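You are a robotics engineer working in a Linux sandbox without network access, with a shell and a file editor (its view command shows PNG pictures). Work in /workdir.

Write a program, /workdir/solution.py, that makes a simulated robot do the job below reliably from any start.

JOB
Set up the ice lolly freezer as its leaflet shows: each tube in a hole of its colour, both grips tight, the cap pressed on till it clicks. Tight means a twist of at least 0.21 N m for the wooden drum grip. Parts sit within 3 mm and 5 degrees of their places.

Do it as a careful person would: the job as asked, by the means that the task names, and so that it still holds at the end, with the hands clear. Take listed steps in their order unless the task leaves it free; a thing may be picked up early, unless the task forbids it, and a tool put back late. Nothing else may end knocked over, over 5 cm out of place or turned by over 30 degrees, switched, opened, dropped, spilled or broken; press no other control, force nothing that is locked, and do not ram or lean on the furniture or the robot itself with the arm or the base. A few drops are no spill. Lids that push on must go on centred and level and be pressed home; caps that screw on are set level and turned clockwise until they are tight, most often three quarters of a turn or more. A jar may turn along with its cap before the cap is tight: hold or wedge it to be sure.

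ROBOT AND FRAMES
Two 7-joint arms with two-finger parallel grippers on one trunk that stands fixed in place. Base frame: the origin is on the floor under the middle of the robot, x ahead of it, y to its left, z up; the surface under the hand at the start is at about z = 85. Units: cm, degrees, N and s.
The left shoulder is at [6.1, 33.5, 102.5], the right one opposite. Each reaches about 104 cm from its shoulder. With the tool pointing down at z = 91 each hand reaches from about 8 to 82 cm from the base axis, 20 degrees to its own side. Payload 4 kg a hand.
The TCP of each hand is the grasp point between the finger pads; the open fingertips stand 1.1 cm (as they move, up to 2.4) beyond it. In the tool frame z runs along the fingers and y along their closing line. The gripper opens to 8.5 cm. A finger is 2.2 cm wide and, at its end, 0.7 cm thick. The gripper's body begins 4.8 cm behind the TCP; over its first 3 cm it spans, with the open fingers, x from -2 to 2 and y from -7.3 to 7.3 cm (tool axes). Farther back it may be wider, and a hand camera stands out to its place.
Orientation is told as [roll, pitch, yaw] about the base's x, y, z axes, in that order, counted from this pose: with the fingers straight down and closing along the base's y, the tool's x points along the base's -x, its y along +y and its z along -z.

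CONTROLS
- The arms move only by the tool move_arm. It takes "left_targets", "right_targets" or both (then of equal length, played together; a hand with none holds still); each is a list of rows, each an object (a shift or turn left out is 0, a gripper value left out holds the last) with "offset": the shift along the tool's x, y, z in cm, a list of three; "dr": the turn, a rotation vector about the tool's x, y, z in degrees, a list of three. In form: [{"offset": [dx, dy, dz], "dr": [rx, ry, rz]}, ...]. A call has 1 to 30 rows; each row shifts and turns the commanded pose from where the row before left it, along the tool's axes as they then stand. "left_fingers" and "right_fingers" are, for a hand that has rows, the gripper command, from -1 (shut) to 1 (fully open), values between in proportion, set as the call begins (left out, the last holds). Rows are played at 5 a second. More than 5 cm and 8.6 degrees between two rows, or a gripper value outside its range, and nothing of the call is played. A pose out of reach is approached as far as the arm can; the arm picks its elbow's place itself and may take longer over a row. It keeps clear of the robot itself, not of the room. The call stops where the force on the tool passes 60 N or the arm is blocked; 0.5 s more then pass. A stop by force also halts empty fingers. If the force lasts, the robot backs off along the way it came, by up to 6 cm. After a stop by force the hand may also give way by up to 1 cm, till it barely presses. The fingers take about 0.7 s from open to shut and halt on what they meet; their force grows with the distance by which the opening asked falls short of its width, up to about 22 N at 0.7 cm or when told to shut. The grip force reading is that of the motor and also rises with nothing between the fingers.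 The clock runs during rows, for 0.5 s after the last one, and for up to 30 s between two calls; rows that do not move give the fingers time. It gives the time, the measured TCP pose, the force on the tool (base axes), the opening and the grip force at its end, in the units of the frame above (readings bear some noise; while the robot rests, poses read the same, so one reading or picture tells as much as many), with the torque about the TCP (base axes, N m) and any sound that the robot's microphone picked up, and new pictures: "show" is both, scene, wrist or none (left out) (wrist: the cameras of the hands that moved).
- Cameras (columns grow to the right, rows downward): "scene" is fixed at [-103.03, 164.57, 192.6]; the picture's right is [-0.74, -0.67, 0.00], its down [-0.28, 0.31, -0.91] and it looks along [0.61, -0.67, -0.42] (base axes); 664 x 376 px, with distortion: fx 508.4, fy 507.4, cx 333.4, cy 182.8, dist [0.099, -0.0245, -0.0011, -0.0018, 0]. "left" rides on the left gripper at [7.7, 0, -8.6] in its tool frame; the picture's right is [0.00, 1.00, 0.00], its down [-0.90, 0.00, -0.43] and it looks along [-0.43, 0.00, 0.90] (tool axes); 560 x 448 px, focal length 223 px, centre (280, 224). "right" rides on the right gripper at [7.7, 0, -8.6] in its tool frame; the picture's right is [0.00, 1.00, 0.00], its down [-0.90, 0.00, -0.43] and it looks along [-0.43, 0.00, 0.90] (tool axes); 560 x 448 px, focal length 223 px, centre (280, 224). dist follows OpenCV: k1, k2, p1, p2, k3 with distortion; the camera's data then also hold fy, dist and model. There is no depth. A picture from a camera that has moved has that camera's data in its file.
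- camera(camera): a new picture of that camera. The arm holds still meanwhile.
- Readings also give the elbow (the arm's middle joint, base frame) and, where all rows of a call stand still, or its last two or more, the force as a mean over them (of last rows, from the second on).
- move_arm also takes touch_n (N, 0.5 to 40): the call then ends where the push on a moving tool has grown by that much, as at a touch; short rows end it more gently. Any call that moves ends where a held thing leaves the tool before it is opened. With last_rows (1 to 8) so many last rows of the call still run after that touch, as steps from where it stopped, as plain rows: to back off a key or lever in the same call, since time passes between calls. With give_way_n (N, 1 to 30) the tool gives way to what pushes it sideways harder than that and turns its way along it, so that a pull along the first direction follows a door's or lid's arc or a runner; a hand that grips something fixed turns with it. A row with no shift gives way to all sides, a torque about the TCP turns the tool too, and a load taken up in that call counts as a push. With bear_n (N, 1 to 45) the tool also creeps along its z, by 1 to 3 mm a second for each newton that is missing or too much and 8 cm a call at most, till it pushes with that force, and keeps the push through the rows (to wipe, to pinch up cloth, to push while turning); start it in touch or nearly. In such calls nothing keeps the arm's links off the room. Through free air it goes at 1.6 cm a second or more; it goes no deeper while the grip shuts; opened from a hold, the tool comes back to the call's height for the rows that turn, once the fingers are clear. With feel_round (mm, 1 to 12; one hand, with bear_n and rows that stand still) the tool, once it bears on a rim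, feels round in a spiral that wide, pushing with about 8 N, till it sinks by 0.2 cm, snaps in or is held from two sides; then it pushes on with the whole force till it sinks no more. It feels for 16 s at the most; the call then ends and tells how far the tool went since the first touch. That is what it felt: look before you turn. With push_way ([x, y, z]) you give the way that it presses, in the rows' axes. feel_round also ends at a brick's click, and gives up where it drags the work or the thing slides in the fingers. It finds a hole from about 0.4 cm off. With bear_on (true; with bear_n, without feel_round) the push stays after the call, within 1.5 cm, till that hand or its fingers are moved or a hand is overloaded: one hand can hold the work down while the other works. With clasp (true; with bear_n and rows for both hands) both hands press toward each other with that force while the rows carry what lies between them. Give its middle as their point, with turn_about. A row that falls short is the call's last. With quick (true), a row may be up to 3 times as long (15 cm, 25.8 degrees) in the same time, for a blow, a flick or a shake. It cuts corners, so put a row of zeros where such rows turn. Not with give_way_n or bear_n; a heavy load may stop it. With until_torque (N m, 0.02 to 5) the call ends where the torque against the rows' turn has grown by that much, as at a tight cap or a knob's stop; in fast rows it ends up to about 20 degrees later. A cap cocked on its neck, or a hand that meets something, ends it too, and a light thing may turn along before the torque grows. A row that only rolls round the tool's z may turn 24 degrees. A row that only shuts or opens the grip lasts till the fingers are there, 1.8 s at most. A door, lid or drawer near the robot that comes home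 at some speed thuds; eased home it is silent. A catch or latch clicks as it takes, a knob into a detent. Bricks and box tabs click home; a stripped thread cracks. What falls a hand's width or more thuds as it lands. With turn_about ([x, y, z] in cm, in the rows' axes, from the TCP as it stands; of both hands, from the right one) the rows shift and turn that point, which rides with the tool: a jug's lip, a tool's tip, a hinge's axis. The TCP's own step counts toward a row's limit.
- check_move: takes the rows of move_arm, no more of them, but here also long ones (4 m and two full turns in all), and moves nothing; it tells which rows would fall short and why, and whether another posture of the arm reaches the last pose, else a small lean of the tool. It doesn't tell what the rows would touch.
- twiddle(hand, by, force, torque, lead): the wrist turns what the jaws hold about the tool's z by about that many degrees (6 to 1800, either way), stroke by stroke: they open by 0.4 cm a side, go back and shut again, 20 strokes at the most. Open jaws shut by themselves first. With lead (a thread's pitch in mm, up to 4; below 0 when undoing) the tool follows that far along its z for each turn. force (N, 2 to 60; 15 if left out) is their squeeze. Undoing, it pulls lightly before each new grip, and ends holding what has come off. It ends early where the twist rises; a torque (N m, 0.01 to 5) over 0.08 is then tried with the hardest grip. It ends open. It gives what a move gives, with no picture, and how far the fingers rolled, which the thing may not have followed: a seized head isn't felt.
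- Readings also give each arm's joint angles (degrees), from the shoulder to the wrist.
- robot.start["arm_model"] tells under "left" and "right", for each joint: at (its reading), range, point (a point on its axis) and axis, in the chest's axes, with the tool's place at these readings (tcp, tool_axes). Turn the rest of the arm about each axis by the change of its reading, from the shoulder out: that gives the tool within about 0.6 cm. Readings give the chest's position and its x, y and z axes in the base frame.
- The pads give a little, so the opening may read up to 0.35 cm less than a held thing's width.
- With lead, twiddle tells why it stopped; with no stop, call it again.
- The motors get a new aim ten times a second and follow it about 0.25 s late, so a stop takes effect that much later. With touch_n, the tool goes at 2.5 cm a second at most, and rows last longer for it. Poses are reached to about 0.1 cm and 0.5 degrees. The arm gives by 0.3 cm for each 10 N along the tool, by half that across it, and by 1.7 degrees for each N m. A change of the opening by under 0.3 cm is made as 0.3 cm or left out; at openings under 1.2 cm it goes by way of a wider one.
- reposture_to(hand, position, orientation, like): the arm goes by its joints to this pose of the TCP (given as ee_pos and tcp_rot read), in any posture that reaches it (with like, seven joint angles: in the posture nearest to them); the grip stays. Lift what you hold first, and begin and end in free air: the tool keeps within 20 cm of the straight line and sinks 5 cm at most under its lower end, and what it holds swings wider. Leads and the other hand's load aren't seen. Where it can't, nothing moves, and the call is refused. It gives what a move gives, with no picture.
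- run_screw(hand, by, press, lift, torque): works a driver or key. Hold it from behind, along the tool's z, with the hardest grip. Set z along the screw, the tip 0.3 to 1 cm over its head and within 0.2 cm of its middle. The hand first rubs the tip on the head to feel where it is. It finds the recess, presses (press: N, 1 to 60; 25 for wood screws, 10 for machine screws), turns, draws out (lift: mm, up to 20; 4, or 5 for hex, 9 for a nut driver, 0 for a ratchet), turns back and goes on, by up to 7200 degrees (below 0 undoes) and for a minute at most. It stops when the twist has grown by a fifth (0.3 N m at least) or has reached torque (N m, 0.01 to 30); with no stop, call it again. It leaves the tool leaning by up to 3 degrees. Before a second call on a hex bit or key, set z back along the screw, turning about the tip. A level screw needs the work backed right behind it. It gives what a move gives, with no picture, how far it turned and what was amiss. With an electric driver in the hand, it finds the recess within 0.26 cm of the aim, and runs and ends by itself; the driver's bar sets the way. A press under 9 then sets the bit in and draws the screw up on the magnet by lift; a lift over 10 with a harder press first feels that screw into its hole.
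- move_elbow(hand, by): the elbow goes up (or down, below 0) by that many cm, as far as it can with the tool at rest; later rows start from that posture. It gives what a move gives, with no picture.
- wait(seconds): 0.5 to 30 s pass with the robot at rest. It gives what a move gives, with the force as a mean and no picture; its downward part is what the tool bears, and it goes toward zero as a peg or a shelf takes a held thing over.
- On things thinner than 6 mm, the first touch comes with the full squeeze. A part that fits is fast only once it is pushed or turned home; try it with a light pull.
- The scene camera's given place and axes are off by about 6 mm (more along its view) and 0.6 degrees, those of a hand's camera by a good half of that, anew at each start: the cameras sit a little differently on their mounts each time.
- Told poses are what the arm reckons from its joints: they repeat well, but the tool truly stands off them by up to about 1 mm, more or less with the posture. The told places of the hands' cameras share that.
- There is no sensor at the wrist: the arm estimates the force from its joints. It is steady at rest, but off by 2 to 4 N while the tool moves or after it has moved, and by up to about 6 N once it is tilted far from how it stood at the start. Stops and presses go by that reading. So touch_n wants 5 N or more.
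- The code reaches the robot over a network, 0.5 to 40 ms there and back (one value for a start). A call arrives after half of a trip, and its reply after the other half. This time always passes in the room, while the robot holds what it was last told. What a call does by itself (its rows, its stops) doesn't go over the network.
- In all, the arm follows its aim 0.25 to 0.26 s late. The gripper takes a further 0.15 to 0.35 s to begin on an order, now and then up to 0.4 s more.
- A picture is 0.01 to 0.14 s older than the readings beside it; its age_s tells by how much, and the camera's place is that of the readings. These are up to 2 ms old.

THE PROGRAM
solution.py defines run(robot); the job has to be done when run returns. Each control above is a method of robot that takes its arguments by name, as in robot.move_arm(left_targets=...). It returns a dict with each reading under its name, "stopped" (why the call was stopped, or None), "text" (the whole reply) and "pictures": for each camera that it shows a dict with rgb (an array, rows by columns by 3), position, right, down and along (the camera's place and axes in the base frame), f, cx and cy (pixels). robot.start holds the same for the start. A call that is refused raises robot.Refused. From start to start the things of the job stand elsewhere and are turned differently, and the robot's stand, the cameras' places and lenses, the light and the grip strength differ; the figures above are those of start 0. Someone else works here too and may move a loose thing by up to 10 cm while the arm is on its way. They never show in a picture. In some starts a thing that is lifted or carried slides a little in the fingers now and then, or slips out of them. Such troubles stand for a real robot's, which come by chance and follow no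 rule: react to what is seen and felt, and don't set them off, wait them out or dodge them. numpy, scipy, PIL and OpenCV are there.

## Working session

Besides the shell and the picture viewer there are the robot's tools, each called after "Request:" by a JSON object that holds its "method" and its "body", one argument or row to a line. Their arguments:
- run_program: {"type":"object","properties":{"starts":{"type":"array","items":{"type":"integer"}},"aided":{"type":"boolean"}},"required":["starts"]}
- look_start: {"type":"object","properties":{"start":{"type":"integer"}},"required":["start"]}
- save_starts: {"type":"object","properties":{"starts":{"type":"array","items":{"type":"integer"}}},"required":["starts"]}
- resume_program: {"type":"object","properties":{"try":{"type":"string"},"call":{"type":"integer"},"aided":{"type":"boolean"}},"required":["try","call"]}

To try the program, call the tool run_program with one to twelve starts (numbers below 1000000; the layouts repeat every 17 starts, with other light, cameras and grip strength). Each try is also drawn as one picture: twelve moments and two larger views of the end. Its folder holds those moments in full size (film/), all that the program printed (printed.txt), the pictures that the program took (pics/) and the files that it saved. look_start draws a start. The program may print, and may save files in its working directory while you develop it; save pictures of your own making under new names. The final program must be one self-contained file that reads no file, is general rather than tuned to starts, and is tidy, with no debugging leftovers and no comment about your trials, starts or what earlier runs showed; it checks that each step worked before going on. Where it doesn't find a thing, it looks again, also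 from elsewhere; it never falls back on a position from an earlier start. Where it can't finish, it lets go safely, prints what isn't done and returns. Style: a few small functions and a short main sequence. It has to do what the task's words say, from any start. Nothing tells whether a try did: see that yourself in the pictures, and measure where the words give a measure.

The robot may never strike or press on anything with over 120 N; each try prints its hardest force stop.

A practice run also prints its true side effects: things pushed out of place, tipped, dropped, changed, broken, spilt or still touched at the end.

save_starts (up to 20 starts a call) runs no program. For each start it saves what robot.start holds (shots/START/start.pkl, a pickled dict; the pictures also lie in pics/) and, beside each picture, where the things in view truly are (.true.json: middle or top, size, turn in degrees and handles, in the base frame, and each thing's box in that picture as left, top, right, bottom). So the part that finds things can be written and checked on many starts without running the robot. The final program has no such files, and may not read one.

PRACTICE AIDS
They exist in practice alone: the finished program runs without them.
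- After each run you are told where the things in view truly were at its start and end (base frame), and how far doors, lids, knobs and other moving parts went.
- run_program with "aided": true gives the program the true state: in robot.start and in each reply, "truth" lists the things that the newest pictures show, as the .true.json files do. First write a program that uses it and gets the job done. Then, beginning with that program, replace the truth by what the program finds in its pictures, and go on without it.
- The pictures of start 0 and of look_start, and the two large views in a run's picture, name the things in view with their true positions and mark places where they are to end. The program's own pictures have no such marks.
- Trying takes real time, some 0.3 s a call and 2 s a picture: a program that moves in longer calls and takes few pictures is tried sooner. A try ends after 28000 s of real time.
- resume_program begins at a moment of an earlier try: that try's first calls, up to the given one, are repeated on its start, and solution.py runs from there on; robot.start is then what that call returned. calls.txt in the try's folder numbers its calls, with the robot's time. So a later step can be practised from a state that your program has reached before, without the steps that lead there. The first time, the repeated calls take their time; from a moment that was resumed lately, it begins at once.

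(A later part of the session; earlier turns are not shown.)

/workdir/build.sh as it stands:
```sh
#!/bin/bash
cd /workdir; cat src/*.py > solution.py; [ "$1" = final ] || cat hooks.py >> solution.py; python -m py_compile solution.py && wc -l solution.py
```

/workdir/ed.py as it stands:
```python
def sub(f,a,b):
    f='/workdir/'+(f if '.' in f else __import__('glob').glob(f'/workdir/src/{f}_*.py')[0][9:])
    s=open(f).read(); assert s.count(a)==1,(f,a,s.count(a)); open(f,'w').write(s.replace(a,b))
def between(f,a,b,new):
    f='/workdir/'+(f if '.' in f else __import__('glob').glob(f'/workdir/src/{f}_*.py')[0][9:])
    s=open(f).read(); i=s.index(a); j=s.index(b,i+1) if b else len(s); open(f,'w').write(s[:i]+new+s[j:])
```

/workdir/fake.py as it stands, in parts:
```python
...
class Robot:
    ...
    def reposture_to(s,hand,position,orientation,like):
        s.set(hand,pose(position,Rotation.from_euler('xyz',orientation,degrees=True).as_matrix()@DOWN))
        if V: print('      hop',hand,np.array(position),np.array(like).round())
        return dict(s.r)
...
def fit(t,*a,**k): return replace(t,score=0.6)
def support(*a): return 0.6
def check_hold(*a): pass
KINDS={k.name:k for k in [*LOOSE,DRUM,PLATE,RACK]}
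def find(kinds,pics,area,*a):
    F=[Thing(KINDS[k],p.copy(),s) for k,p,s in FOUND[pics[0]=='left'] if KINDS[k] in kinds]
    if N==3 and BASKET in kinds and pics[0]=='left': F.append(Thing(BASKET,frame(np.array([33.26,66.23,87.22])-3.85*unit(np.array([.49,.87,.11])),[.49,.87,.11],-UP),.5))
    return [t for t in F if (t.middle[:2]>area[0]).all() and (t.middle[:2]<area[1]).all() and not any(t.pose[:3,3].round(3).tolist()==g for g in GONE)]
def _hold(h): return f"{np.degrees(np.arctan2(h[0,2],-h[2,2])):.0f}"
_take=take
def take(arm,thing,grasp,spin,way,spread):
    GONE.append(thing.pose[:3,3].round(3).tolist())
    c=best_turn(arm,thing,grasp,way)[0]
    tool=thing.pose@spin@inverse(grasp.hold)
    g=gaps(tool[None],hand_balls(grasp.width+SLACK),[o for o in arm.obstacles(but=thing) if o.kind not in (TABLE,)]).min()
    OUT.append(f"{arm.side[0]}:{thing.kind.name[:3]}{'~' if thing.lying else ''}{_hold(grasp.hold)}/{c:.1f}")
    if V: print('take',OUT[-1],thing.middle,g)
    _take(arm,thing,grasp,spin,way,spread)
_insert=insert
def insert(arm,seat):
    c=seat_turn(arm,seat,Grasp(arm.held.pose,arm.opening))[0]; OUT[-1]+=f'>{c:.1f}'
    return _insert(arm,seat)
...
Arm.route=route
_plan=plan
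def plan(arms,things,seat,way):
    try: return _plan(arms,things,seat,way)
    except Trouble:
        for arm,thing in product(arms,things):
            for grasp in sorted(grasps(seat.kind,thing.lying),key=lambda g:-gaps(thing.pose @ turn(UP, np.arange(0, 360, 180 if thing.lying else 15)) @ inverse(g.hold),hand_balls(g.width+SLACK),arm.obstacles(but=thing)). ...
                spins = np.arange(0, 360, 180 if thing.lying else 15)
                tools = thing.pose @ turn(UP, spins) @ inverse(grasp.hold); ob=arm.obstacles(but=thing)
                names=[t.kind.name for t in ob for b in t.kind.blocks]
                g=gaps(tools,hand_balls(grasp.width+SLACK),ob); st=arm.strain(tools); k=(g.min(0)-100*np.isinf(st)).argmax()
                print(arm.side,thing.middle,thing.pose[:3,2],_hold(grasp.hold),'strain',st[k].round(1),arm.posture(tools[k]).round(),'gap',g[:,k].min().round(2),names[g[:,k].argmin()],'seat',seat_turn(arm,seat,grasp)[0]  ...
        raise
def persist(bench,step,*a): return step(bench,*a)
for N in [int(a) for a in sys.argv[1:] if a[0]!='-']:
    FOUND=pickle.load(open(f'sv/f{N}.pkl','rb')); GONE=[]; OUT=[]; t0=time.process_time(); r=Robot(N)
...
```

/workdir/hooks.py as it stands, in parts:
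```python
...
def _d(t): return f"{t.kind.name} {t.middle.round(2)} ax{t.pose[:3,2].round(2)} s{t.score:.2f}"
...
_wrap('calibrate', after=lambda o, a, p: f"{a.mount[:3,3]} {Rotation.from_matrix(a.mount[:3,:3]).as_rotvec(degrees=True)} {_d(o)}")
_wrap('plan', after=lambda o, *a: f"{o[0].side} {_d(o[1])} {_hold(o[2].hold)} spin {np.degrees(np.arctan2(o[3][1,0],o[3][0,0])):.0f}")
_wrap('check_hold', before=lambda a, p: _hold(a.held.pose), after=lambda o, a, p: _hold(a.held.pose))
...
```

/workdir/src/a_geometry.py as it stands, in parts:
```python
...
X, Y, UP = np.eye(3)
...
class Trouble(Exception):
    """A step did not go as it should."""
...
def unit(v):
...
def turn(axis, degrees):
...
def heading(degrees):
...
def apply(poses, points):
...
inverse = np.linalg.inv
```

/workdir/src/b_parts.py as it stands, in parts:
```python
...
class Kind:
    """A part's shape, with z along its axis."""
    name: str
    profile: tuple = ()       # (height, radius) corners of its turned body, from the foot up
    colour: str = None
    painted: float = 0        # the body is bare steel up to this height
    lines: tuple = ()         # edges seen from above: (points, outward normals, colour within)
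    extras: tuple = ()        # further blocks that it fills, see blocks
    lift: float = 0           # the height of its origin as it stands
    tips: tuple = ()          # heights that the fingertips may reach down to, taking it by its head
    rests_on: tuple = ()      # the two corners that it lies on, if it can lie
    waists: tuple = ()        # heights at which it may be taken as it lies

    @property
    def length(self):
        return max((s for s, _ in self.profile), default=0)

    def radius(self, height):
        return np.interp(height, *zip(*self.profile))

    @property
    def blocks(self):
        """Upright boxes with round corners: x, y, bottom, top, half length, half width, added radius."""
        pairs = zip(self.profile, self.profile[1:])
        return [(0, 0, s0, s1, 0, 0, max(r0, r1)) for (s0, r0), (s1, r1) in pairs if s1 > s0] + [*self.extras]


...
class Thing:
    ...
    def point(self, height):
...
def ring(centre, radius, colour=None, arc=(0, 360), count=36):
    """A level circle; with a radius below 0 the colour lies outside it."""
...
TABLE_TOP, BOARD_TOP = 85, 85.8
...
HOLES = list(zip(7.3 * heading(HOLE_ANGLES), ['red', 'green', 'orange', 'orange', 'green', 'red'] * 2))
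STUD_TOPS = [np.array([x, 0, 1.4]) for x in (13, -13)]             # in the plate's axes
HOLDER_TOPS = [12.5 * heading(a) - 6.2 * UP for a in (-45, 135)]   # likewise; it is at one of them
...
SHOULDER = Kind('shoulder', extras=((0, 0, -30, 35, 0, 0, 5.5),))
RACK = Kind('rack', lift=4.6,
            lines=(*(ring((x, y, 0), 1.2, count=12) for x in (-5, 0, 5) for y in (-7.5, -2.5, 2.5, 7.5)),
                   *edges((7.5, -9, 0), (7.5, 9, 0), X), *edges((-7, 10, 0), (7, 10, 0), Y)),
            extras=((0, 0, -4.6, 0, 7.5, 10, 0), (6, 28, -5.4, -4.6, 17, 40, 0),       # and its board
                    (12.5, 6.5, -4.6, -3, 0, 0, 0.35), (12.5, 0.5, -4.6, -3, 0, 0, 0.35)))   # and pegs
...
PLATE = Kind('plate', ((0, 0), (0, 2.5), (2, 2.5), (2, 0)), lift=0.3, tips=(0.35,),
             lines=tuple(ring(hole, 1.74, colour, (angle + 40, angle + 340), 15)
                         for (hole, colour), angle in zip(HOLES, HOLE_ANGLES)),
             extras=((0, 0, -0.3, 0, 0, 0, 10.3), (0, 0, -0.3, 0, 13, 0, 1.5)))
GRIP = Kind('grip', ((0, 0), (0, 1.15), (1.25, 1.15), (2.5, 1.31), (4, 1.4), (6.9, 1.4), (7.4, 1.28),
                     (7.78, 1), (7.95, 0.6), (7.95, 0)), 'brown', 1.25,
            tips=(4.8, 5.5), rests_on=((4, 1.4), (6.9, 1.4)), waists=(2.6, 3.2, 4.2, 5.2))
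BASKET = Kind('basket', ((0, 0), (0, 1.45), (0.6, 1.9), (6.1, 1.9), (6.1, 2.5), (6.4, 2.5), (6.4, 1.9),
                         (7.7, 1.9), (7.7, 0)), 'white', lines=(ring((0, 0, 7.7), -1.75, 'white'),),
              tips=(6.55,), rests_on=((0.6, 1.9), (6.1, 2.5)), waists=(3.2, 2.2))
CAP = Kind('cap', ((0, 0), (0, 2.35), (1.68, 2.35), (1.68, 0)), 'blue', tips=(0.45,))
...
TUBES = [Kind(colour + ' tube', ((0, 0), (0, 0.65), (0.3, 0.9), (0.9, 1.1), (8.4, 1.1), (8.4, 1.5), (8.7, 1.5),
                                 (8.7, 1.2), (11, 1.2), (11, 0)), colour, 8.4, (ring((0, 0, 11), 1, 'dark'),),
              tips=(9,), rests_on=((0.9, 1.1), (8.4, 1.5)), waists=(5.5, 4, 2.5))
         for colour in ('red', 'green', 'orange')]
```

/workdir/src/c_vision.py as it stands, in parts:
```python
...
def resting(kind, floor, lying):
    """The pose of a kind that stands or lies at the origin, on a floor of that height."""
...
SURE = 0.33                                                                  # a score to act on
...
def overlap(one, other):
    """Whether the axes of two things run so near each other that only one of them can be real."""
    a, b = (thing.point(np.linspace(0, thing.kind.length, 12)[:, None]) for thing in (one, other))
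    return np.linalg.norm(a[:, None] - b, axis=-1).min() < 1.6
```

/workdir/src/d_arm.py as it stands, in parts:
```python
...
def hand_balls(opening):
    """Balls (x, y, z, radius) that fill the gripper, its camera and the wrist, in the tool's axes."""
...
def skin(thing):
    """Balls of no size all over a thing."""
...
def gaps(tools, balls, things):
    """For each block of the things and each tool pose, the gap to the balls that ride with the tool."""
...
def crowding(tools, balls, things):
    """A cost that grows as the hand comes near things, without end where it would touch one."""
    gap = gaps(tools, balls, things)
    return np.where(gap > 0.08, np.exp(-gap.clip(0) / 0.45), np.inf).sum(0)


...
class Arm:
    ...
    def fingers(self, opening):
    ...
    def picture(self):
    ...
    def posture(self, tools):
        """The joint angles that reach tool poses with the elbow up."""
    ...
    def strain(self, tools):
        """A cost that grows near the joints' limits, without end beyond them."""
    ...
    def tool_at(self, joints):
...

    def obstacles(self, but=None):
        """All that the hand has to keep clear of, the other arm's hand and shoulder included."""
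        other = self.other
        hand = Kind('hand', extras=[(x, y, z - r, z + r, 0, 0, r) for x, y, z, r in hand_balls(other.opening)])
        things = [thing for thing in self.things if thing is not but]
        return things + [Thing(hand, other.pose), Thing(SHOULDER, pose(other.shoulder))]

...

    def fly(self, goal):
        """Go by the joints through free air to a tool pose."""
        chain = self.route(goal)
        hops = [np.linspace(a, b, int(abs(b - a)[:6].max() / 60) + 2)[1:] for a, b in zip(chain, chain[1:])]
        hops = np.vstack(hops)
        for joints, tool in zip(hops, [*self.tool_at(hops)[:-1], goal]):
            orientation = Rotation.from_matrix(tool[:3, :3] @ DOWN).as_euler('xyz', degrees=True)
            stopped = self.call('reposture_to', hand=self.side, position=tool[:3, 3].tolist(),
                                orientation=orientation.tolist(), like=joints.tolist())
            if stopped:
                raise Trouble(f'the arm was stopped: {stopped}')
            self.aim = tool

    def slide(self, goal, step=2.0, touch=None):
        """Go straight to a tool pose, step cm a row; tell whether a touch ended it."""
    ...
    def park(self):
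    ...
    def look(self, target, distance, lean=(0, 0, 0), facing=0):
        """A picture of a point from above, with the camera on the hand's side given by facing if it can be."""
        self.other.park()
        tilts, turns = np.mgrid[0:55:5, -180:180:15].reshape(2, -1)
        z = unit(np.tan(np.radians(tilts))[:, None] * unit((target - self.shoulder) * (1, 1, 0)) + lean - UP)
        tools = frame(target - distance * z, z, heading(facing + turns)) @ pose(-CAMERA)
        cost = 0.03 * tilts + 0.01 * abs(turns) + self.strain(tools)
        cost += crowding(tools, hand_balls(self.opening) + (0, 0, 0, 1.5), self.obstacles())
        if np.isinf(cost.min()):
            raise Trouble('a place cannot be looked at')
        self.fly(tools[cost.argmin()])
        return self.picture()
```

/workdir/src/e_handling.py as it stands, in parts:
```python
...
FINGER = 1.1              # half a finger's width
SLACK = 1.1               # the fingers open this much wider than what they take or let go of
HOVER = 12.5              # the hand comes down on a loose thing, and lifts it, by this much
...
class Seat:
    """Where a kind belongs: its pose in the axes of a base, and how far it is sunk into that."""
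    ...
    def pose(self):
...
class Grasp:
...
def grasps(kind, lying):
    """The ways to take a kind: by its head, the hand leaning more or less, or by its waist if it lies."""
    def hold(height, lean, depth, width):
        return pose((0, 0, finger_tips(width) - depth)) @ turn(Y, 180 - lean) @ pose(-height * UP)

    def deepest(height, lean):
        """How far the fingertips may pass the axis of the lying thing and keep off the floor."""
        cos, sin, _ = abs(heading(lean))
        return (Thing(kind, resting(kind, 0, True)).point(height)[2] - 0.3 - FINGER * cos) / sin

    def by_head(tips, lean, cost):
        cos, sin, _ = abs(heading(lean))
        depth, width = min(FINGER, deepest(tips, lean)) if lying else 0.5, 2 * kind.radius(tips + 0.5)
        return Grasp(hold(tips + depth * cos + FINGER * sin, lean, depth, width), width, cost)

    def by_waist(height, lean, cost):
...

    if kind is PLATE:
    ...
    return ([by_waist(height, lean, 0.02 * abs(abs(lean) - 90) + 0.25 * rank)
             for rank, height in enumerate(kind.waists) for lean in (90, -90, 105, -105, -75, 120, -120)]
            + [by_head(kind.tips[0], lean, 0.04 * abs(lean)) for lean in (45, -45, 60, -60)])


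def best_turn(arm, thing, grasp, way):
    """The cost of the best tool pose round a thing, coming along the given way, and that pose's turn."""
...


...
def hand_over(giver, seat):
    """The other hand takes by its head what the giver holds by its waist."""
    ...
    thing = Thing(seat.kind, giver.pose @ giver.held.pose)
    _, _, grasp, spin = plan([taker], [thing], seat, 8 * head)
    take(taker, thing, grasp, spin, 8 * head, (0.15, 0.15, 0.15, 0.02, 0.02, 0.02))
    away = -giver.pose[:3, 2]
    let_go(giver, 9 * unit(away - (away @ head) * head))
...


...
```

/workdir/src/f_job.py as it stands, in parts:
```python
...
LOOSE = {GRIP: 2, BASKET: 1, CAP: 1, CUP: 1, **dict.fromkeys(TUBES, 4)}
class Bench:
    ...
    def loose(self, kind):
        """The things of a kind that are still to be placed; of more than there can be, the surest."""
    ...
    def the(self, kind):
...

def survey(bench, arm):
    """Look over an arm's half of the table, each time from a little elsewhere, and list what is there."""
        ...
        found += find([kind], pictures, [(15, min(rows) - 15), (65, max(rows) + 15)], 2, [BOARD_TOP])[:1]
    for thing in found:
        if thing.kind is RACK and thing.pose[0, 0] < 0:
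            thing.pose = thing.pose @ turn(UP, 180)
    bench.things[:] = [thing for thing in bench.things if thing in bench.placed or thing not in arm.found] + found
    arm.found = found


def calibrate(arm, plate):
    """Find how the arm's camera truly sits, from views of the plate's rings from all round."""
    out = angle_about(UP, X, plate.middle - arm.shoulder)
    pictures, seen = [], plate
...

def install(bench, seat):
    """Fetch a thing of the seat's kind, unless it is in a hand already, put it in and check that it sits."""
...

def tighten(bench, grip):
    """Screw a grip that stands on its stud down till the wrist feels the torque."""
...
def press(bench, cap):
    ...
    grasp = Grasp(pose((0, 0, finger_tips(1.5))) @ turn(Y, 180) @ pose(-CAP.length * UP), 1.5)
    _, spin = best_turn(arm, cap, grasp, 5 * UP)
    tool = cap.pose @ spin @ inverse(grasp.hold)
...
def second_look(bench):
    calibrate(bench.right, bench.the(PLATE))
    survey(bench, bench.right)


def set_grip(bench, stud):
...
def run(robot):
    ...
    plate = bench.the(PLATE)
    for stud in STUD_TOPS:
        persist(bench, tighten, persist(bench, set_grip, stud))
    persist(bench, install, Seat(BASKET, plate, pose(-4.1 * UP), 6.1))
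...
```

View /workdir/v/a.png

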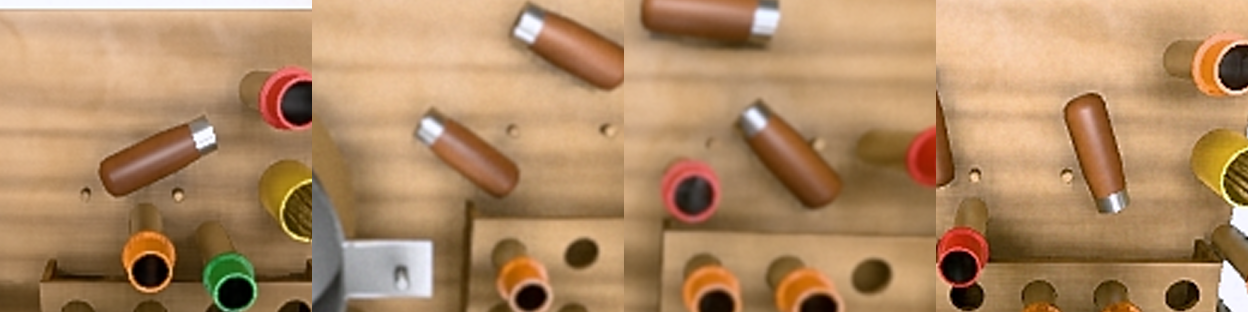

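```bash
cd /workdir && python - <<'EOF'
from ed import *
between('e','def best_turn(','def check_hold(','''def way_off(thing, tools):
    """The direction in which the hand comes to a thing and leaves: along its own axis, unless the thing stands."""
    return UP + 0 * tools[..., :3, 2] if thing.pose[2, 2] > 0.95 else -tools[..., :3, 2]


def best_turn(arm, thing, grasp, distance, obstacles):
    """The cost of the best tool pose round a thing, coming from a distance, and that pose's turn."""
    spins = np.arange(0, 360, 180 if thing.kind is PLATE or grasp.by_waist else 15)
    tools = thing.pose @ turn(UP, spins) @ inverse(grasp.hold)
    path = pose(np.multiply.outer((0, 0.12, 0.25, 0.45, 0.7, 1), distance * way_off(thing, tools))) @ tools
    cost = arm.strain(path).max(0) + 0.01 * (tools[:, :3, 0] @ X + 1)
    balls = hand_balls(grasp.width + SLACK)
    if thing.lying and not arm.other.held:
        cost[abs(tools[:, 2, 1]) > 0.1] = np.inf
        cost += np.where(gaps(path[2:], skin(Thing(thing.kind, grasp.hold)), obstacles).min((0, 1)) > 0, 0, np.inf)
    free = np.isfinite(cost)
    if free.any():
        cost[free] += crowding(path[:, free], balls, obstacles).max(0)
    return cost.min(), turn(UP, spins[cost.argmin()])


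def seat_turn(arm, seat, grasp):
    return best_turn(arm, Thing(seat.kind, seat.pose), grasp, seat.depth + 3, arm.things)


def plan(arms, things, seat):
    """The best arm, thing, grasp and turn to take one of the things so that it can reach the seat, if any."""
    best, choice = np.inf, None
    for arm, lying in product(arms, {thing.lying and not arms[0].other.held for thing in things}):
        handed_on = lying and min(grasp.cost + seat_turn(arm.other, seat, grasp)[0] for grasp in grasps(seat.kind, False))
        for grasp in grasps(seat.kind, lying):
            onward = handed_on + 2 * (arm.side == 'left') if grasp.by_waist else seat_turn(arm, seat, grasp)[0]
            onward += grasp.cost + 0.15 * arm.parked
            for thing in things:
                if (thing.lying == lying or arm.other.held) and onward < best:
                    obstacles = [other for other in arm.obstacles(parked=not arm.other.held) if other is not thing]
                    cost, spin = best_turn(arm, thing, grasp, HOVER, obstacles)
                    if onward + cost < best:
                        best, choice = onward + cost, (arm, thing, grasp, spin)
    return choice


def take(arm, thing, grasp, spin, spread):
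    """Come up to the thing, finding it anew at two stops, and shut the fingers on it."""
    def tool(distance):
        there = thing.pose @ spin @ inverse(grasp.hold)
        return pose(distance * way_off(thing, there)) @ there

    arm.fingers(grasp.width + SLACK)
    arm.fly(tool(HOVER))
    pictures = []
    try:
        for distance in (4, 0):
            pictures.append(arm.picture())
            seen = fit(thing, pictures, spread)
            if support(seen, pictures[-1:]) < 0.75 * SURE:
                raise Trouble(f'the {thing.kind.name} is not where it was')
            thing.pose = seen.pose
            if arm.slide(tool(distance), *((2.0, None) if distance else (0.5, 8))):
                raise Trouble(f'the fingers met something on the way to the {thing.kind.name}')
        arm.fingers(0)
        if abs(arm.width - grasp.width) > 0.4:
            arm.fingers(grasp.width + SLACK)
            raise Trouble(f'the fingers did not shut on the {thing.kind.name}')
    except Trouble:
        arm.slide(tool(HOVER))
        raise
    arm.held = Thing(thing.kind, inverse(arm.pose) @ thing.pose @ spin)
    arm.held.pose[1, 3], arm.by_waist = 0, grasp.by_waist
    return tool(HOVER)


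''')
sub('e',"for lean in (90, -90, 105, -105, -75, 120, -120)]","for lean in (90, -90, 105, -105, -75, 120, -120, 135, -135)]")
sub('e','''    _, _, grasp, spin = plan([taker], [thing], seat, 8 * head)
    take(taker, thing, grasp, spin, 8 * head, (0.15, 0.15, 0.15, 0.02, 0.02, 0.02))
''','''    if not (choice := plan([taker], [thing], seat)):
        raise Trouble(f'the other hand cannot take the {seat.kind.name} over')
    take(*choice, (0.15, 0.15, 0.15, 0.02, 0.02, 0.02))
''')
between('d','    def obstacles(','    def fly(','''    def obstacles(self, parked=False):
        """All that the hand has to keep clear of, the other arm's hand and shoulder included."""
        other = self.other
        hand = Kind('hand', extras=[(x, y, z - r, z + r, 0, 0, r) for x, y, z, r in hand_balls(other.opening)])
        return self.things + [Thing(hand, other.home if parked else other.pose), Thing(SHOULDER, pose(other.shoulder))]

    def route(self, goal):
        """Joint angles to go by, so that hand and load keep clear on the way to the goal."""
        balls = np.vstack([hand_balls(self.opening)] + ([skin(self.held)] if self.held else []))
        ends, obstacles = np.array([self.pose, goal]), self.obstacles()
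        wanted = min(2, gaps(self.tool_at(np.array([self.joints, self.posture(goal)])), balls, obstacles).min() - 0.3)
        inward = unit((self.shoulder - ends[:, :3, 3]) * (1, 1, 0))
        widest, best = min(0.8, wanted), None
        for rise, pull in ((0, 0), (4, 0), (8, 0), (11, 0), (4, 7), (8, 7), (11, 7), (14, 7), (8, 14), (14, 14), (20, 22)):
            first, last = pose(rise * UP + pull * inward) @ ends
            for stops in ([last, goal], [first, goal], [first, last, goal]) if rise else ([goal],):
                if np.isfinite(self.strain(np.array(stops))).all():
                    chain = np.vstack([self.joints, self.posture(np.array(stops))])
                    path = self.tool_at(np.linspace(chain[:-1], chain[1:], 40).reshape(-1, 7))
                    gap = gaps(path, balls, obstacles).min()
                    if gap > widest and path[:, 2, 3].min() > ends[:, 2, 3].min() - 3:
                        widest, best = gap, chain
                    if widest > wanted:
                        return best
        if best is None:
            raise Trouble('there is no clear way for the hand')
        return best

''')
sub('d',"gap > 0.08","gap > 0.2")
sub('d',"            raise Trouble('a place cannot be looked at')","            raise Trouble('a place cannot be looked at')")
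between('f','def install(','def tighten(','''def in_hand(bench, things, seat):
    """Have one of the things held by its head, unless a hand holds one already; tell which arm has it."""
    arm = next((arm for arm in bench.arms if arm.held), None)
    if not arm:
        while not (choice := plan(bench.arms, things, seat)):
            make_room(bench, things)
        arm, thing, *_ = choice
        arm.other.park()
        lifted = take(*choice, (1, 1, 0.1, 0.01 * thing.lying, 0.01 * thing.lying, 0.2))
        bench.things.remove(thing)
        arm.slide(lifted)
    return hand_over(arm, seat) if arm.by_waist else arm


def make_room(bench, things):
    """Stand the tube that is most in the way of the things in a free hole of the rack."""
    def distance(place, others):
        return min((np.linalg.norm((place - other.middle)[:2]) for other in others), default=np.inf)

    rack = bench.the(RACK)
    tubes = [thing for kind in TUBES for thing in bench.loose(kind) if thing not in things and not thing.lying]
    holes = [hole for hole in RACK_HOLES if distance(apply(rack.pose, hole[None])[0], bench.things[1:]) > 2]
    tubes = [tube for tube in tubes if distance(tube.middle, things) < 11]
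    if tubes and holes:
        tube = min(tubes, key=lambda tube: distance(tube.middle, things))
        hole = max(holes, key=lambda hole: distance(apply(rack.pose, hole[None])[0], things))
        seat = Seat(tube.kind, rack, pose(hole - RACK.lift * UP), RACK.lift)
        if distance(seat.pose[:3, 3], things) > distance(tube.middle, things) + 2:
            return put(bench, in_hand(bench, [tube], seat), seat)
    raise Trouble('the next part is not in sight and in reach')


def put(bench, arm, seat):
    """Put the held thing in its seat and check that it sits there."""
    seat, pictures = insert(arm, seat)
    thing = Thing(seat.kind, seat.pose, sunk=seat.depth if seat.depth > 3 else -np.inf)
    tilt = 0.03 * (seat.kind is PLATE)
    seen = fit(thing, pictures, (0.3, 0.3, 0.3, tilt, tilt, 0.03))
    bench.things.append(seen)
    if seen.score < 0.75 * SURE or np.linalg.norm(seen.middle - thing.middle) > 0.45 or seen.pose[2, 2] < np.cos(np.radians(1.2)):
        raise Trouble(f'the {seat.kind.name} does not sit in its place')
    return seen


def install(bench, seat):
    bench.placed.append(put(bench, in_hand(bench, bench.loose(seat.kind), seat), seat))
    return bench.placed[-1]


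''')
sub('f',"best_turn(arm, cap, grasp, 5 * UP)","best_turn(arm, cap, grasp, 5, [thing for thing in bench.things if thing.kind not in (CAP, BASKET)])")
sub('f',"    survey(bench, bench.right)\n","    survey(bench, bench.right)\n    survey(bench, bench.left)\n")
sub('f',"    for stud in STUD_TOPS:\n","    for stud in sorted(STUD_TOPS, key=lambda stud: -plate.pose[1, :3] @ stud):\n")
sub('f',"    for thing in found:\n        if thing.kind is RACK","    for thing in found:\n        settle(thing)\n        if thing.kind is RACK")
sub('f',"def survey(",'''def settle(thing):
    """Set a loose thing down on the table or on the board, whichever is nearer."""
    if thing.kind in LOOSE:
        lowest = skin(thing)[:, 2].min()
        thing.pose[2, 3] += min((TABLE_TOP - lowest, BOARD_TOP - lowest), key=abs)


def survey(''')
sub('b',"ring((x, y, 0), 1.2, count=12) for x in (-5, 0, 5) for y in (-7.5, -2.5, 2.5, 7.5))","ring(hole, 1.2, count=12) for hole in RACK_HOLES)")
sub('b',"STUD_TOPS = [","RACK_HOLES = [np.array([x, y, 0]) for x in (-5, 0, 5) for y in (-7.5, -2.5, 2.5, 7.5)]\nSTUD_TOPS = [")
between('fake.py','_take=take','_insert=insert','''_take=take
def take(arm,thing,grasp,spin,spread):
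    GONE.append(thing.pose[:3,3].round(3).tolist())
    c=best_turn(arm,thing,grasp,HOVER,[o for o in arm.obstacles() if o is not thing])[0]
    if V or thing.lying or arm.other.held or c>0.5 or abs(grasp.hold[2,2])<0.9: OUT.append(f"{arm.side[0]}:{thing.kind.name[:3]}{'~' if thing.lying else ''}{_hold(grasp.hold)}/{c:.1f}")
    else: OUT.append(arm.side[0])
    return _take(arm,thing,grasp,spin,spread)
''')
sub('fake.py',"OUT[-1]+=f'>{c:.1f}'","OUT[-1]+=(f'>{c:.1f}' if c>1.2 else '')+'(RACK)'*(seat.base.kind is RACK)")
between('fake.py','_plan=plan','def persist(','''_plan=plan
def plan(arms,things,seat):
    c=_plan(arms,things,seat)
    if not c and V:
        for arm,thing in product(arms,things):
            ob=[o for o in arm.obstacles() if o is not thing]; names=[t.kind.name for t in ob for b in t.kind.blocks]; R=[]
            for grasp in grasps(seat.kind,thing.lying):
                tools = thing.pose @ turn(UP, np.arange(0, 360, 180 if thing.lying else 15)) @ inverse(grasp.hold)
                path = pose(np.multiply.outer((0, 0.12, 0.25, 0.45, 0.7, 1), HOVER * way_off(thing, tools))) @ tools
                g=gaps(path,hand_balls(grasp.width+SLACK),ob).min(1); st=arm.strain(path).max(0); k=(g.min(0)-100*np.isinf(st)).argmax()
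                R.append((g[:,k].min()-100*np.isinf(st[k]),f"{arm.side} {thing.middle} {thing.pose[:3,2]} {_hold(grasp.hold)} strain {st[k]:.1f} {arm.posture(tools[k]).round()} gap {g[:,k].min():.2f} {names[g[:,k].argmin()]}"))
            for r in sorted(R)[::-1][:2]: print(r[1])
    return c
''')
sub('fake.py',"        if V: print('      hop'","        if 0: print('      hop'")
sub('fake.py',"    return [t for t in F if","    for t in F:\n        if t.kind in LOOSE: t.pose[2,3]-=0.2*(t.pose[2,3]>87.3 and t.kind is GRIP)\n    return [t for t in F if")
sub('hooks.py',"""after=lambda o, *a: f"{o[0].side} {_d(o[1])} {_hold(o[2].hold)} spin {np.degrees(np.arctan2(o[3][1,0],o[3][0,0])):.0f}")""","""after=lambda o, *a: o and f"{o[0].side} {_d(o[1])} {_hold(o[2].hold)} spin {np.degrees(np.arctan2(o[3][1,0],o[3][0,0])):.0f}")""")
EOF
export OMP_NUM_THREADS=1 OPENBLAS_NUM_THREADS=1; (python fake.py 0 1 2 3 4 5 6 7 8 > o1 2>&1 &) ; python fake.py 9 10 11 12 13 14 15 16 > o2 2>&1; sleep 25; cat o1 o2 | cut -c1-420
```

```text
0 l l r:gri~-90/0.6 l:gri0/0.4 l l:cap0/0.6 l l l l l l l l l l l r:ora~90/0.5 l:ora0/0.1 r cpu 15 calls 372 travel 10278
1 l l r:gri~-75/0.4 l:gri0/0.3 FAIL Trouble('the next part is not in sight and in reach') run persist install in_hand make_room cpu 4 calls 109 travel 4472
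2 l r(RACK) r(RACK) FAIL Trouble('the next part is not in sight and in reach') run persist set_grip install in_hand make_room cpu 11 calls 97 travel 3774
3 l r:gri~105/0.7 l:gri0/0.2 r:gri~-105/0.8 l:gri0/0.2 l:bas~90/0.4 r:bas20/0.0 l:cap0/0.6 l l l l l l l l l l l l r cpu 15 calls 385 travel 9966
4 l r:gri~-90/0.4 l:gri0/0.4 r:gri~-90/0.6 l:gri0/0.4 l l l l l l l l l r:gre~-90/0.7 l:gre0/0.1 l l l r l cpu 14 calls 381 travel 10923
5 l r:gri~-90/0.5 l:gri0/0.4 r(RACK) r:gri~90/0.8 l:gri-30/1.9 l l l l l l l l l l l l l r r cpu 17 calls 391 travel 10060
6 l r:gri~90/0.6 l:gri0/0.4 r:gri~-90/0.7 l:gri0/0.4 l l:cap0/0.7 r r r r r l l r l l r r r cpu 17 calls 390 travel 10672
7 l l r:gri~105/1.0 l:gri0/0.6 l l l l l l l l l r:gre~90/0.7 l:gre0/0.1 l l l r:ora~-90/0.6 l:ora0/0.1 r cpu 16 calls 383 travel 10530
8 l r:gri~-75/0.9 l:gri0/0.7 r:gri~-90/0.5 l:gri0/0.4 l l l l l l l l r r l l r r:ora~-90/0.6 l:ora0/0.1 r cpu 17 calls 393 travel 10567
9 l r:gri~120/0.6 l:gri~0/0.1 l(RACK) r:gri~-75/1.2 l:gri0/4.2 l l:cap0/0.6 l l l l l l l l l l l r:ora~90/0.6 l:ora0/0.1 l cpu 17 calls 398 travel 11000
10 l r:gri~-90/1.0 l:gri0/0.4 r:gri~-105/0.9 l:gri0/0.6 l l l l l r:red~105/0.6 l:red-20/0.0 l l l r l l l r l cpu 17 calls 393 travel 10938
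11 l r:gri~-90/0.3 l:gri0/0.4 l(RACK) FAIL Trouble('the next part is not in sight and in reach') run persist set_grip install in_hand make_room cpu 7 calls 107 travel 4262
12 l r:gri~-90/0.5 l:gri0/0.4 l(RACK) r(RACK) r(RACK) FAIL Trouble('the next part is not in sight and in reach') run persist set_grip install in_hand make_room cpu 10 calls 138 travel 4851
13 l r:gri~-90/1.1 l:gri0/0.4 r:gri~105/1.0 l:gri0/0.2 l l:cap0/0.5 r l r:red~90/1.1 l:red-10/0.1 r:red~-75/0.7 l:red-20/0.1 l l l r l l l r r cpu 19 calls 411 travel 11602
14 l r(RACK) FAIL Trouble('the next part is not in sight and in reach') run persist set_grip install in_hand make_room cpu 7 calls 80 travel 3204
15 l r:gri~90/0.6 l:gri0/0.4 r:gri~-90/3.2 l:gri0/0.3 l l l l l l l l l l l l l l r cpu 14 calls 370 travel 9910
16 l l(RACK) l(RACK) l(RACK) FAIL Trouble('the next part is not in sight and in reach') run persist set_grip install in_hand make_room cpu 11 calls 110 travel 3943
```

```bash
cd /workdir && export OMP_NUM_THREADS=1 OPENBLAS_NUM_THREADS=1; (python fake.py -v 1 2 11 > o1 2>&1 &) ; python fake.py -v 12 14 16 > o2 2>&1; sleep 5; cat o1 o2 | cut -c1-150 | awk '!s[$0]++'
```

```text
left [21.4 67.8 87.4] [-0.2  1.   0.1] 60 strain 0.0 [-77.  38.   0.  87. -10.  76. -21.] gap 1.05 basket
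left [21.4 67.8 87.4] [-0.2  1.   0.1] -60 strain 0.1 [-77.  38.   0.  87. -10.  76. 159.] gap 1.05 basket
right [21.4 67.8 87.4] [-0.2  1.   0.1] 60 strain inf [ 85.  83.   0.  -0.   9. 119.  21.] gap 1.05 basket
right [21.4 67.8 87.4] [-0.2  1.   0.1] -60 strain inf [  85.   83.    0.    0.    9.  119. -159.] gap 1.05 basket
1 l:pla0/0.0 l:gri0/0.0 r:gri~-75/0.4 l:gri0/0.3 FAIL Trouble('the next part is not in sight and in reach') run persist install in_hand make_room cpu 
left [ 47.9 -12.6  86.4] [ 1. -0.  0.] 120 strain 0.0 [ 60.  42.   0.  87.  41.  42. -88.] gap 0.12 rack
left [ 47.9 -12.6  86.4] [ 1. -0.  0.] -120 strain 0.0 [60. 42.  0. 87. 41. 42. 92.] gap 0.12 rack
left [49.1  1.4 86.4] [-0.6 -0.8 -0. ] 120 strain 0.0 [ 20.  44.   0.  80. -32.  67. 120.] gap 0.09 rack
left [49.1  1.4 86.4] [-0.6 -0.8 -0. ] -120 strain 0.0 [ 20.  44.   0.  80. -32.  67. -60.] gap 0.09 rack
right [ 47.9 -12.6  86.4] [ 1. -0.  0.] 120 strain 0.1 [  39.   24.    0.  124.   69.   21. -104.] gap 0.12 rack
right [ 47.9 -12.6  86.4] [ 1. -0.  0.] -120 strain 0.1 [ 39.  24.   0. 124.  69.  21.  76.] gap 0.12 rack
right [49.1  1.4 86.4] [-0.6 -0.8 -0. ] -60 strain 0.2 [ 31.  27.   0. 116. -54.  15.  75.] gap 0.08 rack
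right [49.1  1.4 86.4] [-0.6 -0.8 -0. ] 105 strain 0.8 [  41.   53.    0.   56.    4.   86. -166.] gap 0.05 rack
left [ 47.9 -12.6  86.4] [ 1. -0.  0.] 105 strain 0.0 [ 53.  44.   0.  74.  16.  53. -61.] gap 0.08 rack
left [ 47.9 -12.6  86.4] [ 1. -0.  0.] -105 strain 0.0 [ 53.  44.   0.  74.  16.  53. 119.] gap 0.08 rack
left [ 47.9 -12.6  86.4] [ 1. -0.  0.] 90 strain 0.0 [ 47.  51.   0.  57.   1.  71. -46.] gap 0.01 rack
left [ 47.9 -12.6  86.4] [ 1. -0.  0.] -90 strain 0.1 [ 47.  51.   0.  57.   1.  71. 134.] gap 0.01 rack
right [49.1  1.4 86.4] [-0.6 -0.8 -0. ] 60 strain 0.2 [  31.   27.    0.  116.  -54.   15. -105.] gap 0.08 rack
2 l:pla0/0.1 r:ora0/0.0(RACK) r:ora0/0.0(RACK) FAIL Trouble('the next part is not in sight and in reach') run persist set_grip install in_hand make_ro
left [39.4  5.7 87.3] [-0.6 -0.8 -0. ] -75 strain 0.0 [  52.   30.    0.  100.   19.   56. -119.] gap -0.14 orange tube
left [39.4  5.7 87.3] [-0.6 -0.8 -0. ] -75 strain 0.0 [  51.   30.    0.  101.   19.   55. -118.] gap -0.29 drum
right [39.4  5.7 87.3] [-0.6 -0.8 -0. ] -75 strain 0.0 [ 48.  27.   0. 106.  -4.  31.  10.] gap -0.14 orange tube
right [39.4  5.7 87.3] [-0.6 -0.8 -0. ] -75 strain 0.0 [ 49.  28.   0. 104.  -3.  32.   9.] gap -0.29 drum
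left [39.4  5.7 87.3] [-0.6 -0.8 -0. ] -75 strain 0.0 [  52.   30.    0.  100.   19.   56. -119.] gap 0.05 rack
right [39.4  5.7 87.3] [-0.6 -0.8 -0. ] -90 strain 0.0 [50. 34.  0. 90. -0. 54.  6.] gap -0.91 drum
right [39.4  5.7 87.3] [-0.6 -0.8 -0. ] -75 strain 0.0 [ 49.  29.   0. 103.  -3.  32.   9.] gap -1.24 hand
11 l:pla0/0.0 r:gri~-90/0.3 l:gri0/0.4 l:ora0/0.1(RACK) FAIL Trouble('the next part is not in sight and in reach') run persist set_grip install in_han
left [42.8 -2.2 86.5] [-0.4  0.9 -0. ] -105 strain 0.1 [47. 45.  0. 71.  5. 77. 20.] gap 0.19 rack
left [42.8 -2.2 86.5] [-0.4  0.9 -0. ] 105 strain 0.2 [  47.   45.    0.   71.    5.   77. -160.] gap 0.19 rack
right [42.8 -2.2 86.5] [-0.4  0.9 -0. ] -105 strain 0.0 [ 32.  32.   0.  98. -18.  49. -89.] gap 0.19 rack
right [42.8 -2.2 86.5] [-0.4  0.9 -0. ] 105 strain 0.0 [ 32.  32.   0.  98. -18.  49.  91.] gap 0.19 rack
12 l:pla0/0.1 r:gri~-90/0.5 l:gri0/0.4 l:ora0/0.0(RACK) r:ora0/0.0(RACK) r:ora0/0.1(RACK) FAIL Trouble('the next part is not in sight and in reach') r
left [57.8  0.2 86.4] [ 0.9  0.4 -0. ] 120 strain 0.0 [ 49.  43.   0.  84.  38.  51. -96.] gap 0.07 rack
left [57.8  0.2 86.4] [ 0.9  0.4 -0. ] 120 strain 0.0 [ 48.  43.   0.  83.  38.  51. -95.] gap -0.16 drum
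left [58.6 -8.  86.4] [0.5 0.9 0. ] 60 strain 0.3 [ 23.  60.   0.  46. -30.  80. -76.] gap 0.10 rack
left [58.6 -8.  86.4] [0.5 0.9 0. ] -60 strain 0.3 [ 23.  60.   0.  46. -30.  80. 104.] gap 0.10 rack
right [57.8  0.2 86.4] [ 0.9  0.4 -0. ] 120 strain 0.2 [ 37.  33.   0. 104.  25.  15. -35.] gap 0.07 rack
right [57.8  0.2 86.4] [ 0.9  0.4 -0. ] 120 strain 0.2 [ 37.  34.   0. 103.  24.  16. -34.] gap -0.16 drum
right [58.6 -8.  86.4] [0.5 0.9 0. ] 105 strain 0.0 [ 21.  39.   0.  85. -14.  46.  48.] gap 0.05 rack
right [58.6 -8.  86.4] [0.5 0.9 0. ] 90 strain 0.0 [26. 47.  0. 67. -0. 66. 35.] gap -0.03 rack
left [57.8  0.2 86.4] [ 0.9  0.4 -0. ] 105 strain 0.0 [ 41.  44.   0.  74.  16.  56. -73.] gap -0.60 drum
left [57.8  0.2 86.4] [ 0.9  0.4 -0. ] -105 strain 0.0 [ 41.  44.   0.  74.  16.  56. 107.] gap -0.60 drum
right [58.6 -8.  86.4] [0.5 0.9 0. ] 120 strain 0.0 [ 15.  35.   0.  99. -44.  31.  81.] gap 0.09 rack
right [58.6 -8.  86.4] [0.5 0.9 0. ] 120 strain 0.0 [ 14.  35.   0. 101. -45.  31.  83.] gap 0.06 rack
14 l:pla0/0.0 r:ora0/0.1(RACK) FAIL Trouble('the next part is not in sight and in reach') run persist set_grip install in_hand make_room cpu 9 calls 8
left [48.4  8.6 86.4] [ 0.1 -1.  -0. ] 120 strain 0.0 [ 13.  30.   0. 110. -47.  40. 108.] gap -0.11 rack
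left [48.4  8.6 86.4] [ 0.1 -1.  -0. ] 120 strain 0.0 [ 14.  30.   0. 109. -47.  39. 107.] gap -0.11 rack
left [47.9  2.4 86.4] [-0.9  0.5 -0. ] -75 strain 0.0 [ 38.  31.   0. 101.   6.  33. -15.] gap -0.13 rack
left [47.9  2.4 86.4] [-0.9  0.5 -0. ] -90 strain 0.0 [37. 38.  0. 84.  0. 57. -9.] gap -0.40 grip
right [48.4  8.6 86.4] [ 0.1 -1.  -0. ] 105 strain 0.5 [  50.   54.    0.   53.   11.   83. -135.] gap -0.15 rack
right [48.4  8.6 86.4] [ 0.1 -1.  -0. ] -105 strain 0.5 [50. 54.  0. 53. 11. 83. 45.] gap -0.15 rack
right [47.9  2.4 86.4] [-0.9  0.5 -0. ] -75 strain 0.0 [ 48.  39.   0.  84.  19.  54. -87.] gap -0.13 rack
right [47.9  2.4 86.4] [-0.9  0.5 -0. ] 90 strain 0.0 [ 40.  41.   0.  78.   1.  60. 112.] gap -0.40 grip
left [47.9  2.4 86.4] [-0.9  0.5 -0. ] -105 strain 0.2 [35. 50.  0. 62. -2. 82. -7.] gap -0.11 rack
right [48.4  8.6 86.4] [ 0.1 -1.  -0. ] -60 strain 0.0 [ 28.  39.   0.  92. -41.  45.  97.] gap -0.12 rack
right [47.9  2.4 86.4] [-0.9  0.5 -0. ] 120 strain 0.4 [ 26.  55.   0.  57. -23.  87. 132.] gap -0.07 rack
right [47.9  2.4 86.4] [-0.9  0.5 -0. ] -120 strain 0.4 [ 26.  55.   0.  57. -23.  87. -48.] gap -0.07 rack
16 l:pla0/0.0 l:ora0/0.1(RACK) l:gre0/0.0(RACK) l:red0/0.0(RACK) FAIL Trouble('the next part is not in sight and in reach') run persist set_grip insta
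```

```bash
cd /workdir && python - <<'EOF'
from ed import *
between('f','def settle(','def survey(','''def settle(thing, rack):
    """Set a loose thing down on the table, or on the rack's board where that is under it."""
    points = skin(thing)[:, :3]
    x, y, _, _, long, wide, _ = BOARD
    over = (abs(apply(inverse(rack.pose), points)[:, :2] - (x, y)) < (long - 0.5, wide - 0.5)).all(1)
    thing.pose[2, 3] += (np.where(over, BOARD_TOP, TABLE_TOP) - points[:, 2]).max()


''')
sub('f',"        settle(thing)\n","")
sub('f',"    arm.found = found\n","""    arm.found = found
    for thing, rack in product(found, bench.things):
        if thing.kind in LOOSE and rack.kind is RACK:
            rack.pose[2, 3] = BOARD_TOP + RACK.lift
            settle(thing, rack)
""")
sub('b',"extras=((0, 0, -4.6, 0, 7.5, 10, 0), (6, 28, -5.4, -4.6, 17, 40, 0),       # and its board","extras=((0, 0, -4.6, 0, 7.5, 10, 0), BOARD,")
sub('b',"RACK = Kind(","BOARD = (6, 28, -5.4, -4.6, 17, 40, 0)       # a block in the rack's axes\nRACK = Kind(")
sub('c',".min() < 1.6",".min() < 0.6 * (one.kind.girth + other.kind.girth)")
sub('b',"    def radius(self","""    @property
    def girth(self):
        return max((r for _, r in self.profile), default=1)

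    def radius(self""")
sub('fake.py',"    for t in F:\n        if t.kind in LOOSE: t.pose[2,3]-=0.2*(t.pose[2,3]>87.3 and t.kind is GRIP)\n","    F=[t for i,t in enumerate(F) if not any(overlap(t,o) for o in F[:i])]\n")
sub('fake.py',"GONE.append(thing.pose[:3,3]","GONE.append(thing.pose[:2,3]")
sub('fake.py',"any(t.pose[:3,3].round","any(t.pose[:2,3].round")
EOF
export OMP_NUM_THREADS=1 OPENBLAS_NUM_THREADS=1; (python fake.py 0 1 2 3 4 5 6 7 8 > o1 2>&1 &) ; python fake.py 9 10 11 12 13 14 15 16 > o2 2>&1; sleep 25; cat o1 o2 | cut -c1-420
```

```text
0 l l r:gri~-90/0.5 l:gri0/0.4 l l:cap0/0.6 l l l l l l l l l l l r:ora~90/0.5 l:ora0/0.1 r cpu 15 calls 372 travel 10278
1 l l r:gri~-75/0.6 l:gri0/0.3 l:bas~60/0.1 l l l l l l l l l l l l r:ora~-90/0.7 l:ora0/0.1 l cpu 10 calls 352 travel 9571
2 l r:gri~90/0.7 l:gri0/0.4 r:gri~-90/0.7 l:gri0/0.4 l l l l l l l l r:gre~90/0.8 l:gre0/0.1 r:gre~-120/0.9 l:gre~0/0.1 l l r r r cpu 17 calls 402 travel 11100
3 l r:gri~90/0.6 l:gri0/0.4 r:gri~-90/0.6 l:gri0/0.4 l:bas~90/0.3 r:bas20/0.0 l l l l l l l l l l l l l r cpu 16 calls 383 travel 9928
4 l r:gri~-90/0.5 l:gri0/0.4 r:gri~-90/0.7 l:gri0/0.4 l l l l l l l l l r:gre~-90/0.7 l:gre0/0.1 l l l r l cpu 15 calls 381 travel 10923
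5 l r:gri~-90/0.5 l:gri0/0.4 r(RACK) r:gri~90/0.8 l:gri-30/1.9 l l l l l l l l l l l l l r r cpu 17 calls 391 travel 10060
6 l r:gri~-90/0.5 l:gri0/0.4 r:gri~90/0.6 l:gri0/0.4 l l:cap0/0.5 r r r r r l l r l l r r r cpu 15 calls 390 travel 10673
7 l l r:gri~90/0.6 l:gri0/0.4 l l l l l l l l l r:gre~90/0.7 l:gre0/0.1 l l l r:ora~-90/0.6 l:ora0/0.1 r cpu 14 calls 380 travel 10503
9 l r:gri~120/0.5 l:gri~0/0.1 l(RACK) r:gri~-75/1.0 l:gri0/4.2 l l l l l l l l l l l l l r:ora~90/0.6 l:ora0/0.1 l cpu 17 calls 398 travel 11000
10 l r:gri~-90/1.1 l:gri0/0.4 r:gri~-105/1.0 l:gri0/0.6 l l l l l r:red~105/0.6 l:red-20/0.0 l l l r l l l r l cpu 17 calls 393 travel 10938
11 l r:gri~-90/0.5 l:gri0/0.4 l(RACK) FAIL Trouble('the next part is not in sight and in reach') run persist set_grip install in_hand make_room cpu 7 calls 107 travel 4262
12 l r:gri~-75/0.5 l:gri0/0.3 r:gri~105/0.5 l:gri20/1.5 l l:cap0/0.6 l l l l l l r:gre~90/0.6 l:gre0/0.1 r:gre~-90/0.6 l:gre0/0.1 l l l l l cpu 16 calls 392 travel 10888
13 l r:gri~-90/0.9 l:gri0/0.4 r:gri~105/0.8 l:gri0/0.2 l l r l r:red~90/1.1 l:red-10/0.1 r:red~-75/0.7 l:red-20/0.1 l l l r l l l r r cpu 20 calls 411 travel 11602
14 l r:gri~90/0.6 l:gri0/0.4 r:gri~120/1.3 l:gri~0/0.1 l l l l l l:red30/0.0 l l l l l l l r:ora~90/0.5 l:ora0/0.1 l cpu 12 calls 363 travel 9541
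15 l r:gri~90/0.6 l:gri0/0.4 r:gri~-90/3.2 l:gri0/0.3 l l l l l l l l l l l l l l r cpu 12 calls 370 travel 9910
16 l r:gri~-90/0.5 l:gri0/0.4 r:gri~-75/0.7 l:gri0/0.7 l l l l l l l l l l l l l l l cpu 11 calls 367 travel 10514
```

```bash
cd /workdir && python - <<'EOF'
from ed import *
between('e','    def deepest(','    if kind is PLATE:','''    def deepest(height, lean, dip=0):
        """How far the fingertips may pass the axis of the lying thing and keep off the floor."""
        cos, sin, _ = abs(heading(lean))
        return (Thing(kind, resting(kind, 0, True)).point(height)[2] - 0.3 - dip - FINGER * cos) / sin

    def by_head(tips, lean, cost):
        cos, sin, _ = abs(heading(lean))
        depth, width = min(FINGER, deepest(tips, lean)) if lying else 0.5, 2 * kind.radius(tips + 0.5)
        return Grasp(hold(tips + depth * cos + FINGER * sin, lean, depth, width), width, cost)

    def by_waist(height, lean, roll, cost):
        width = 2 * kind.radius(height)
        depth = min(1.5, deepest(height, lean, (width + SLACK + 0.7) / 2 * abs(heading(roll)[1])))
        return Grasp(hold(height, lean, depth, width) @ turn(UP, roll), width, cost if depth > 0.25 else np.inf, True)

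''')
between('e',"    return ([by_waist(height","def way_off","""    leans = (90, -90, 105, -105, -75, 120, -120, 135, -135)
    return ([by_waist(height, lean, roll, 0.02 * abs(abs(lean) - 90) + 0.06 * abs(roll) + 0.25 * rank)
             for (rank, height), lean, roll in product(enumerate(kind.waists), leans, (0, 15, -15))]
            + [by_head(kind.tips[0], lean, 0.04 * abs(lean)) for lean in (45, -45, 60, -60)])


""")
between('e',"    spins = np.arange(0, 360, 180 if thing.kind is PLATE or grasp.by_waist","    free = ","""    on_floor = thing.lying and not arm.other.held
    spins = np.arange(0, 360, 180 if thing.kind is PLATE or on_floor else 15)
    tools = thing.pose @ turn(UP, spins) @ inverse(grasp.hold)
    path = pose(np.multiply.outer((0, 0.12, 0.25, 0.45, 0.7, 1), distance * way_off(thing, tools))) @ tools
    cost = arm.strain(path).max(0) + 0.01 * (tools[:, :3, 0] @ X + 1)
    balls = hand_balls(grasp.width + SLACK)
    if on_floor:
        cost += np.where(gaps(path[2:], skin(Thing(thing.kind, grasp.hold)), obstacles).min((0, 1)) > 0, 0, np.inf)
""")
EOF
export OMP_NUM_THREADS=1 OPENBLAS_NUM_THREADS=1; (python fake.py 9 5 > o1 2>&1 &) ; python fake.py -v 11 15 > o2 2>&1; sleep 5; cat o1 o2 | cut -c1-420; ./build.sh
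```

```text
9 l r:gri~120/0.5 l:gri~0/0.1 r:gri~105/1.0 l:gri0/0.2 l l l l l l l l l l l l l r:ora~90/0.6 l:ora0/0.1 l cpu 13 calls 380 travel 10460
5 l r:gri~-90/0.5 l:gri0/0.4 r(RACK) r:gri~90/0.8 l:gri-30/1.9 l l l l l l l l l l l l l r r cpu 16 calls 391 travel 10060
11 l:pla0/0.0 r:gri~-90/0.5 l:gri0/0.4 r:gri~-75/1.0 l:gri0/0.3 l:bas0/0.0 l:cap0/0.4 l:red0/0.0 l:red0/0.2 l:red10/0.0 l:red-20/0.0 l:gre0/0.0 l:gre0/0.0 l:gre10/0.1 r:gre~90/0.6 l:gre0/0.1 l:ora0/0.0 l:ora0/0.0 l:ora0/0.0 l:ora0/0.1 l:cup0/0.0 cpu 14 calls 385 travel 11336
15 l:pla0/0.0 r:gri~90/0.6 l:gri0/0.4 r:gri~-90/3.2 l:gri0/0.3 l:bas0/0.0 l:cap0/0.3 l:red0/0.1 l:red0/0.3 l:red10/0.0 l:red20/0.1 l:gre0/0.0 l:gre0/0.1 l:gre0/0.2 l:gre0/0.0 l:ora0/0.0 l:ora0/0.0 l:ora0/0.2 l:ora20/0.1 r:cup0/0.0 cpu 12 calls 370 travel 9910
1165 solution.py
```

```bash
cd /workdir && cat >> hooks.py <<'EOF'
STOP_FIRST = True
if STOP_FIRST:
    def persist(bench, step, *a): return step(bench, *a)
EOF
./build.sh
```

```text
1168 solution.py
```

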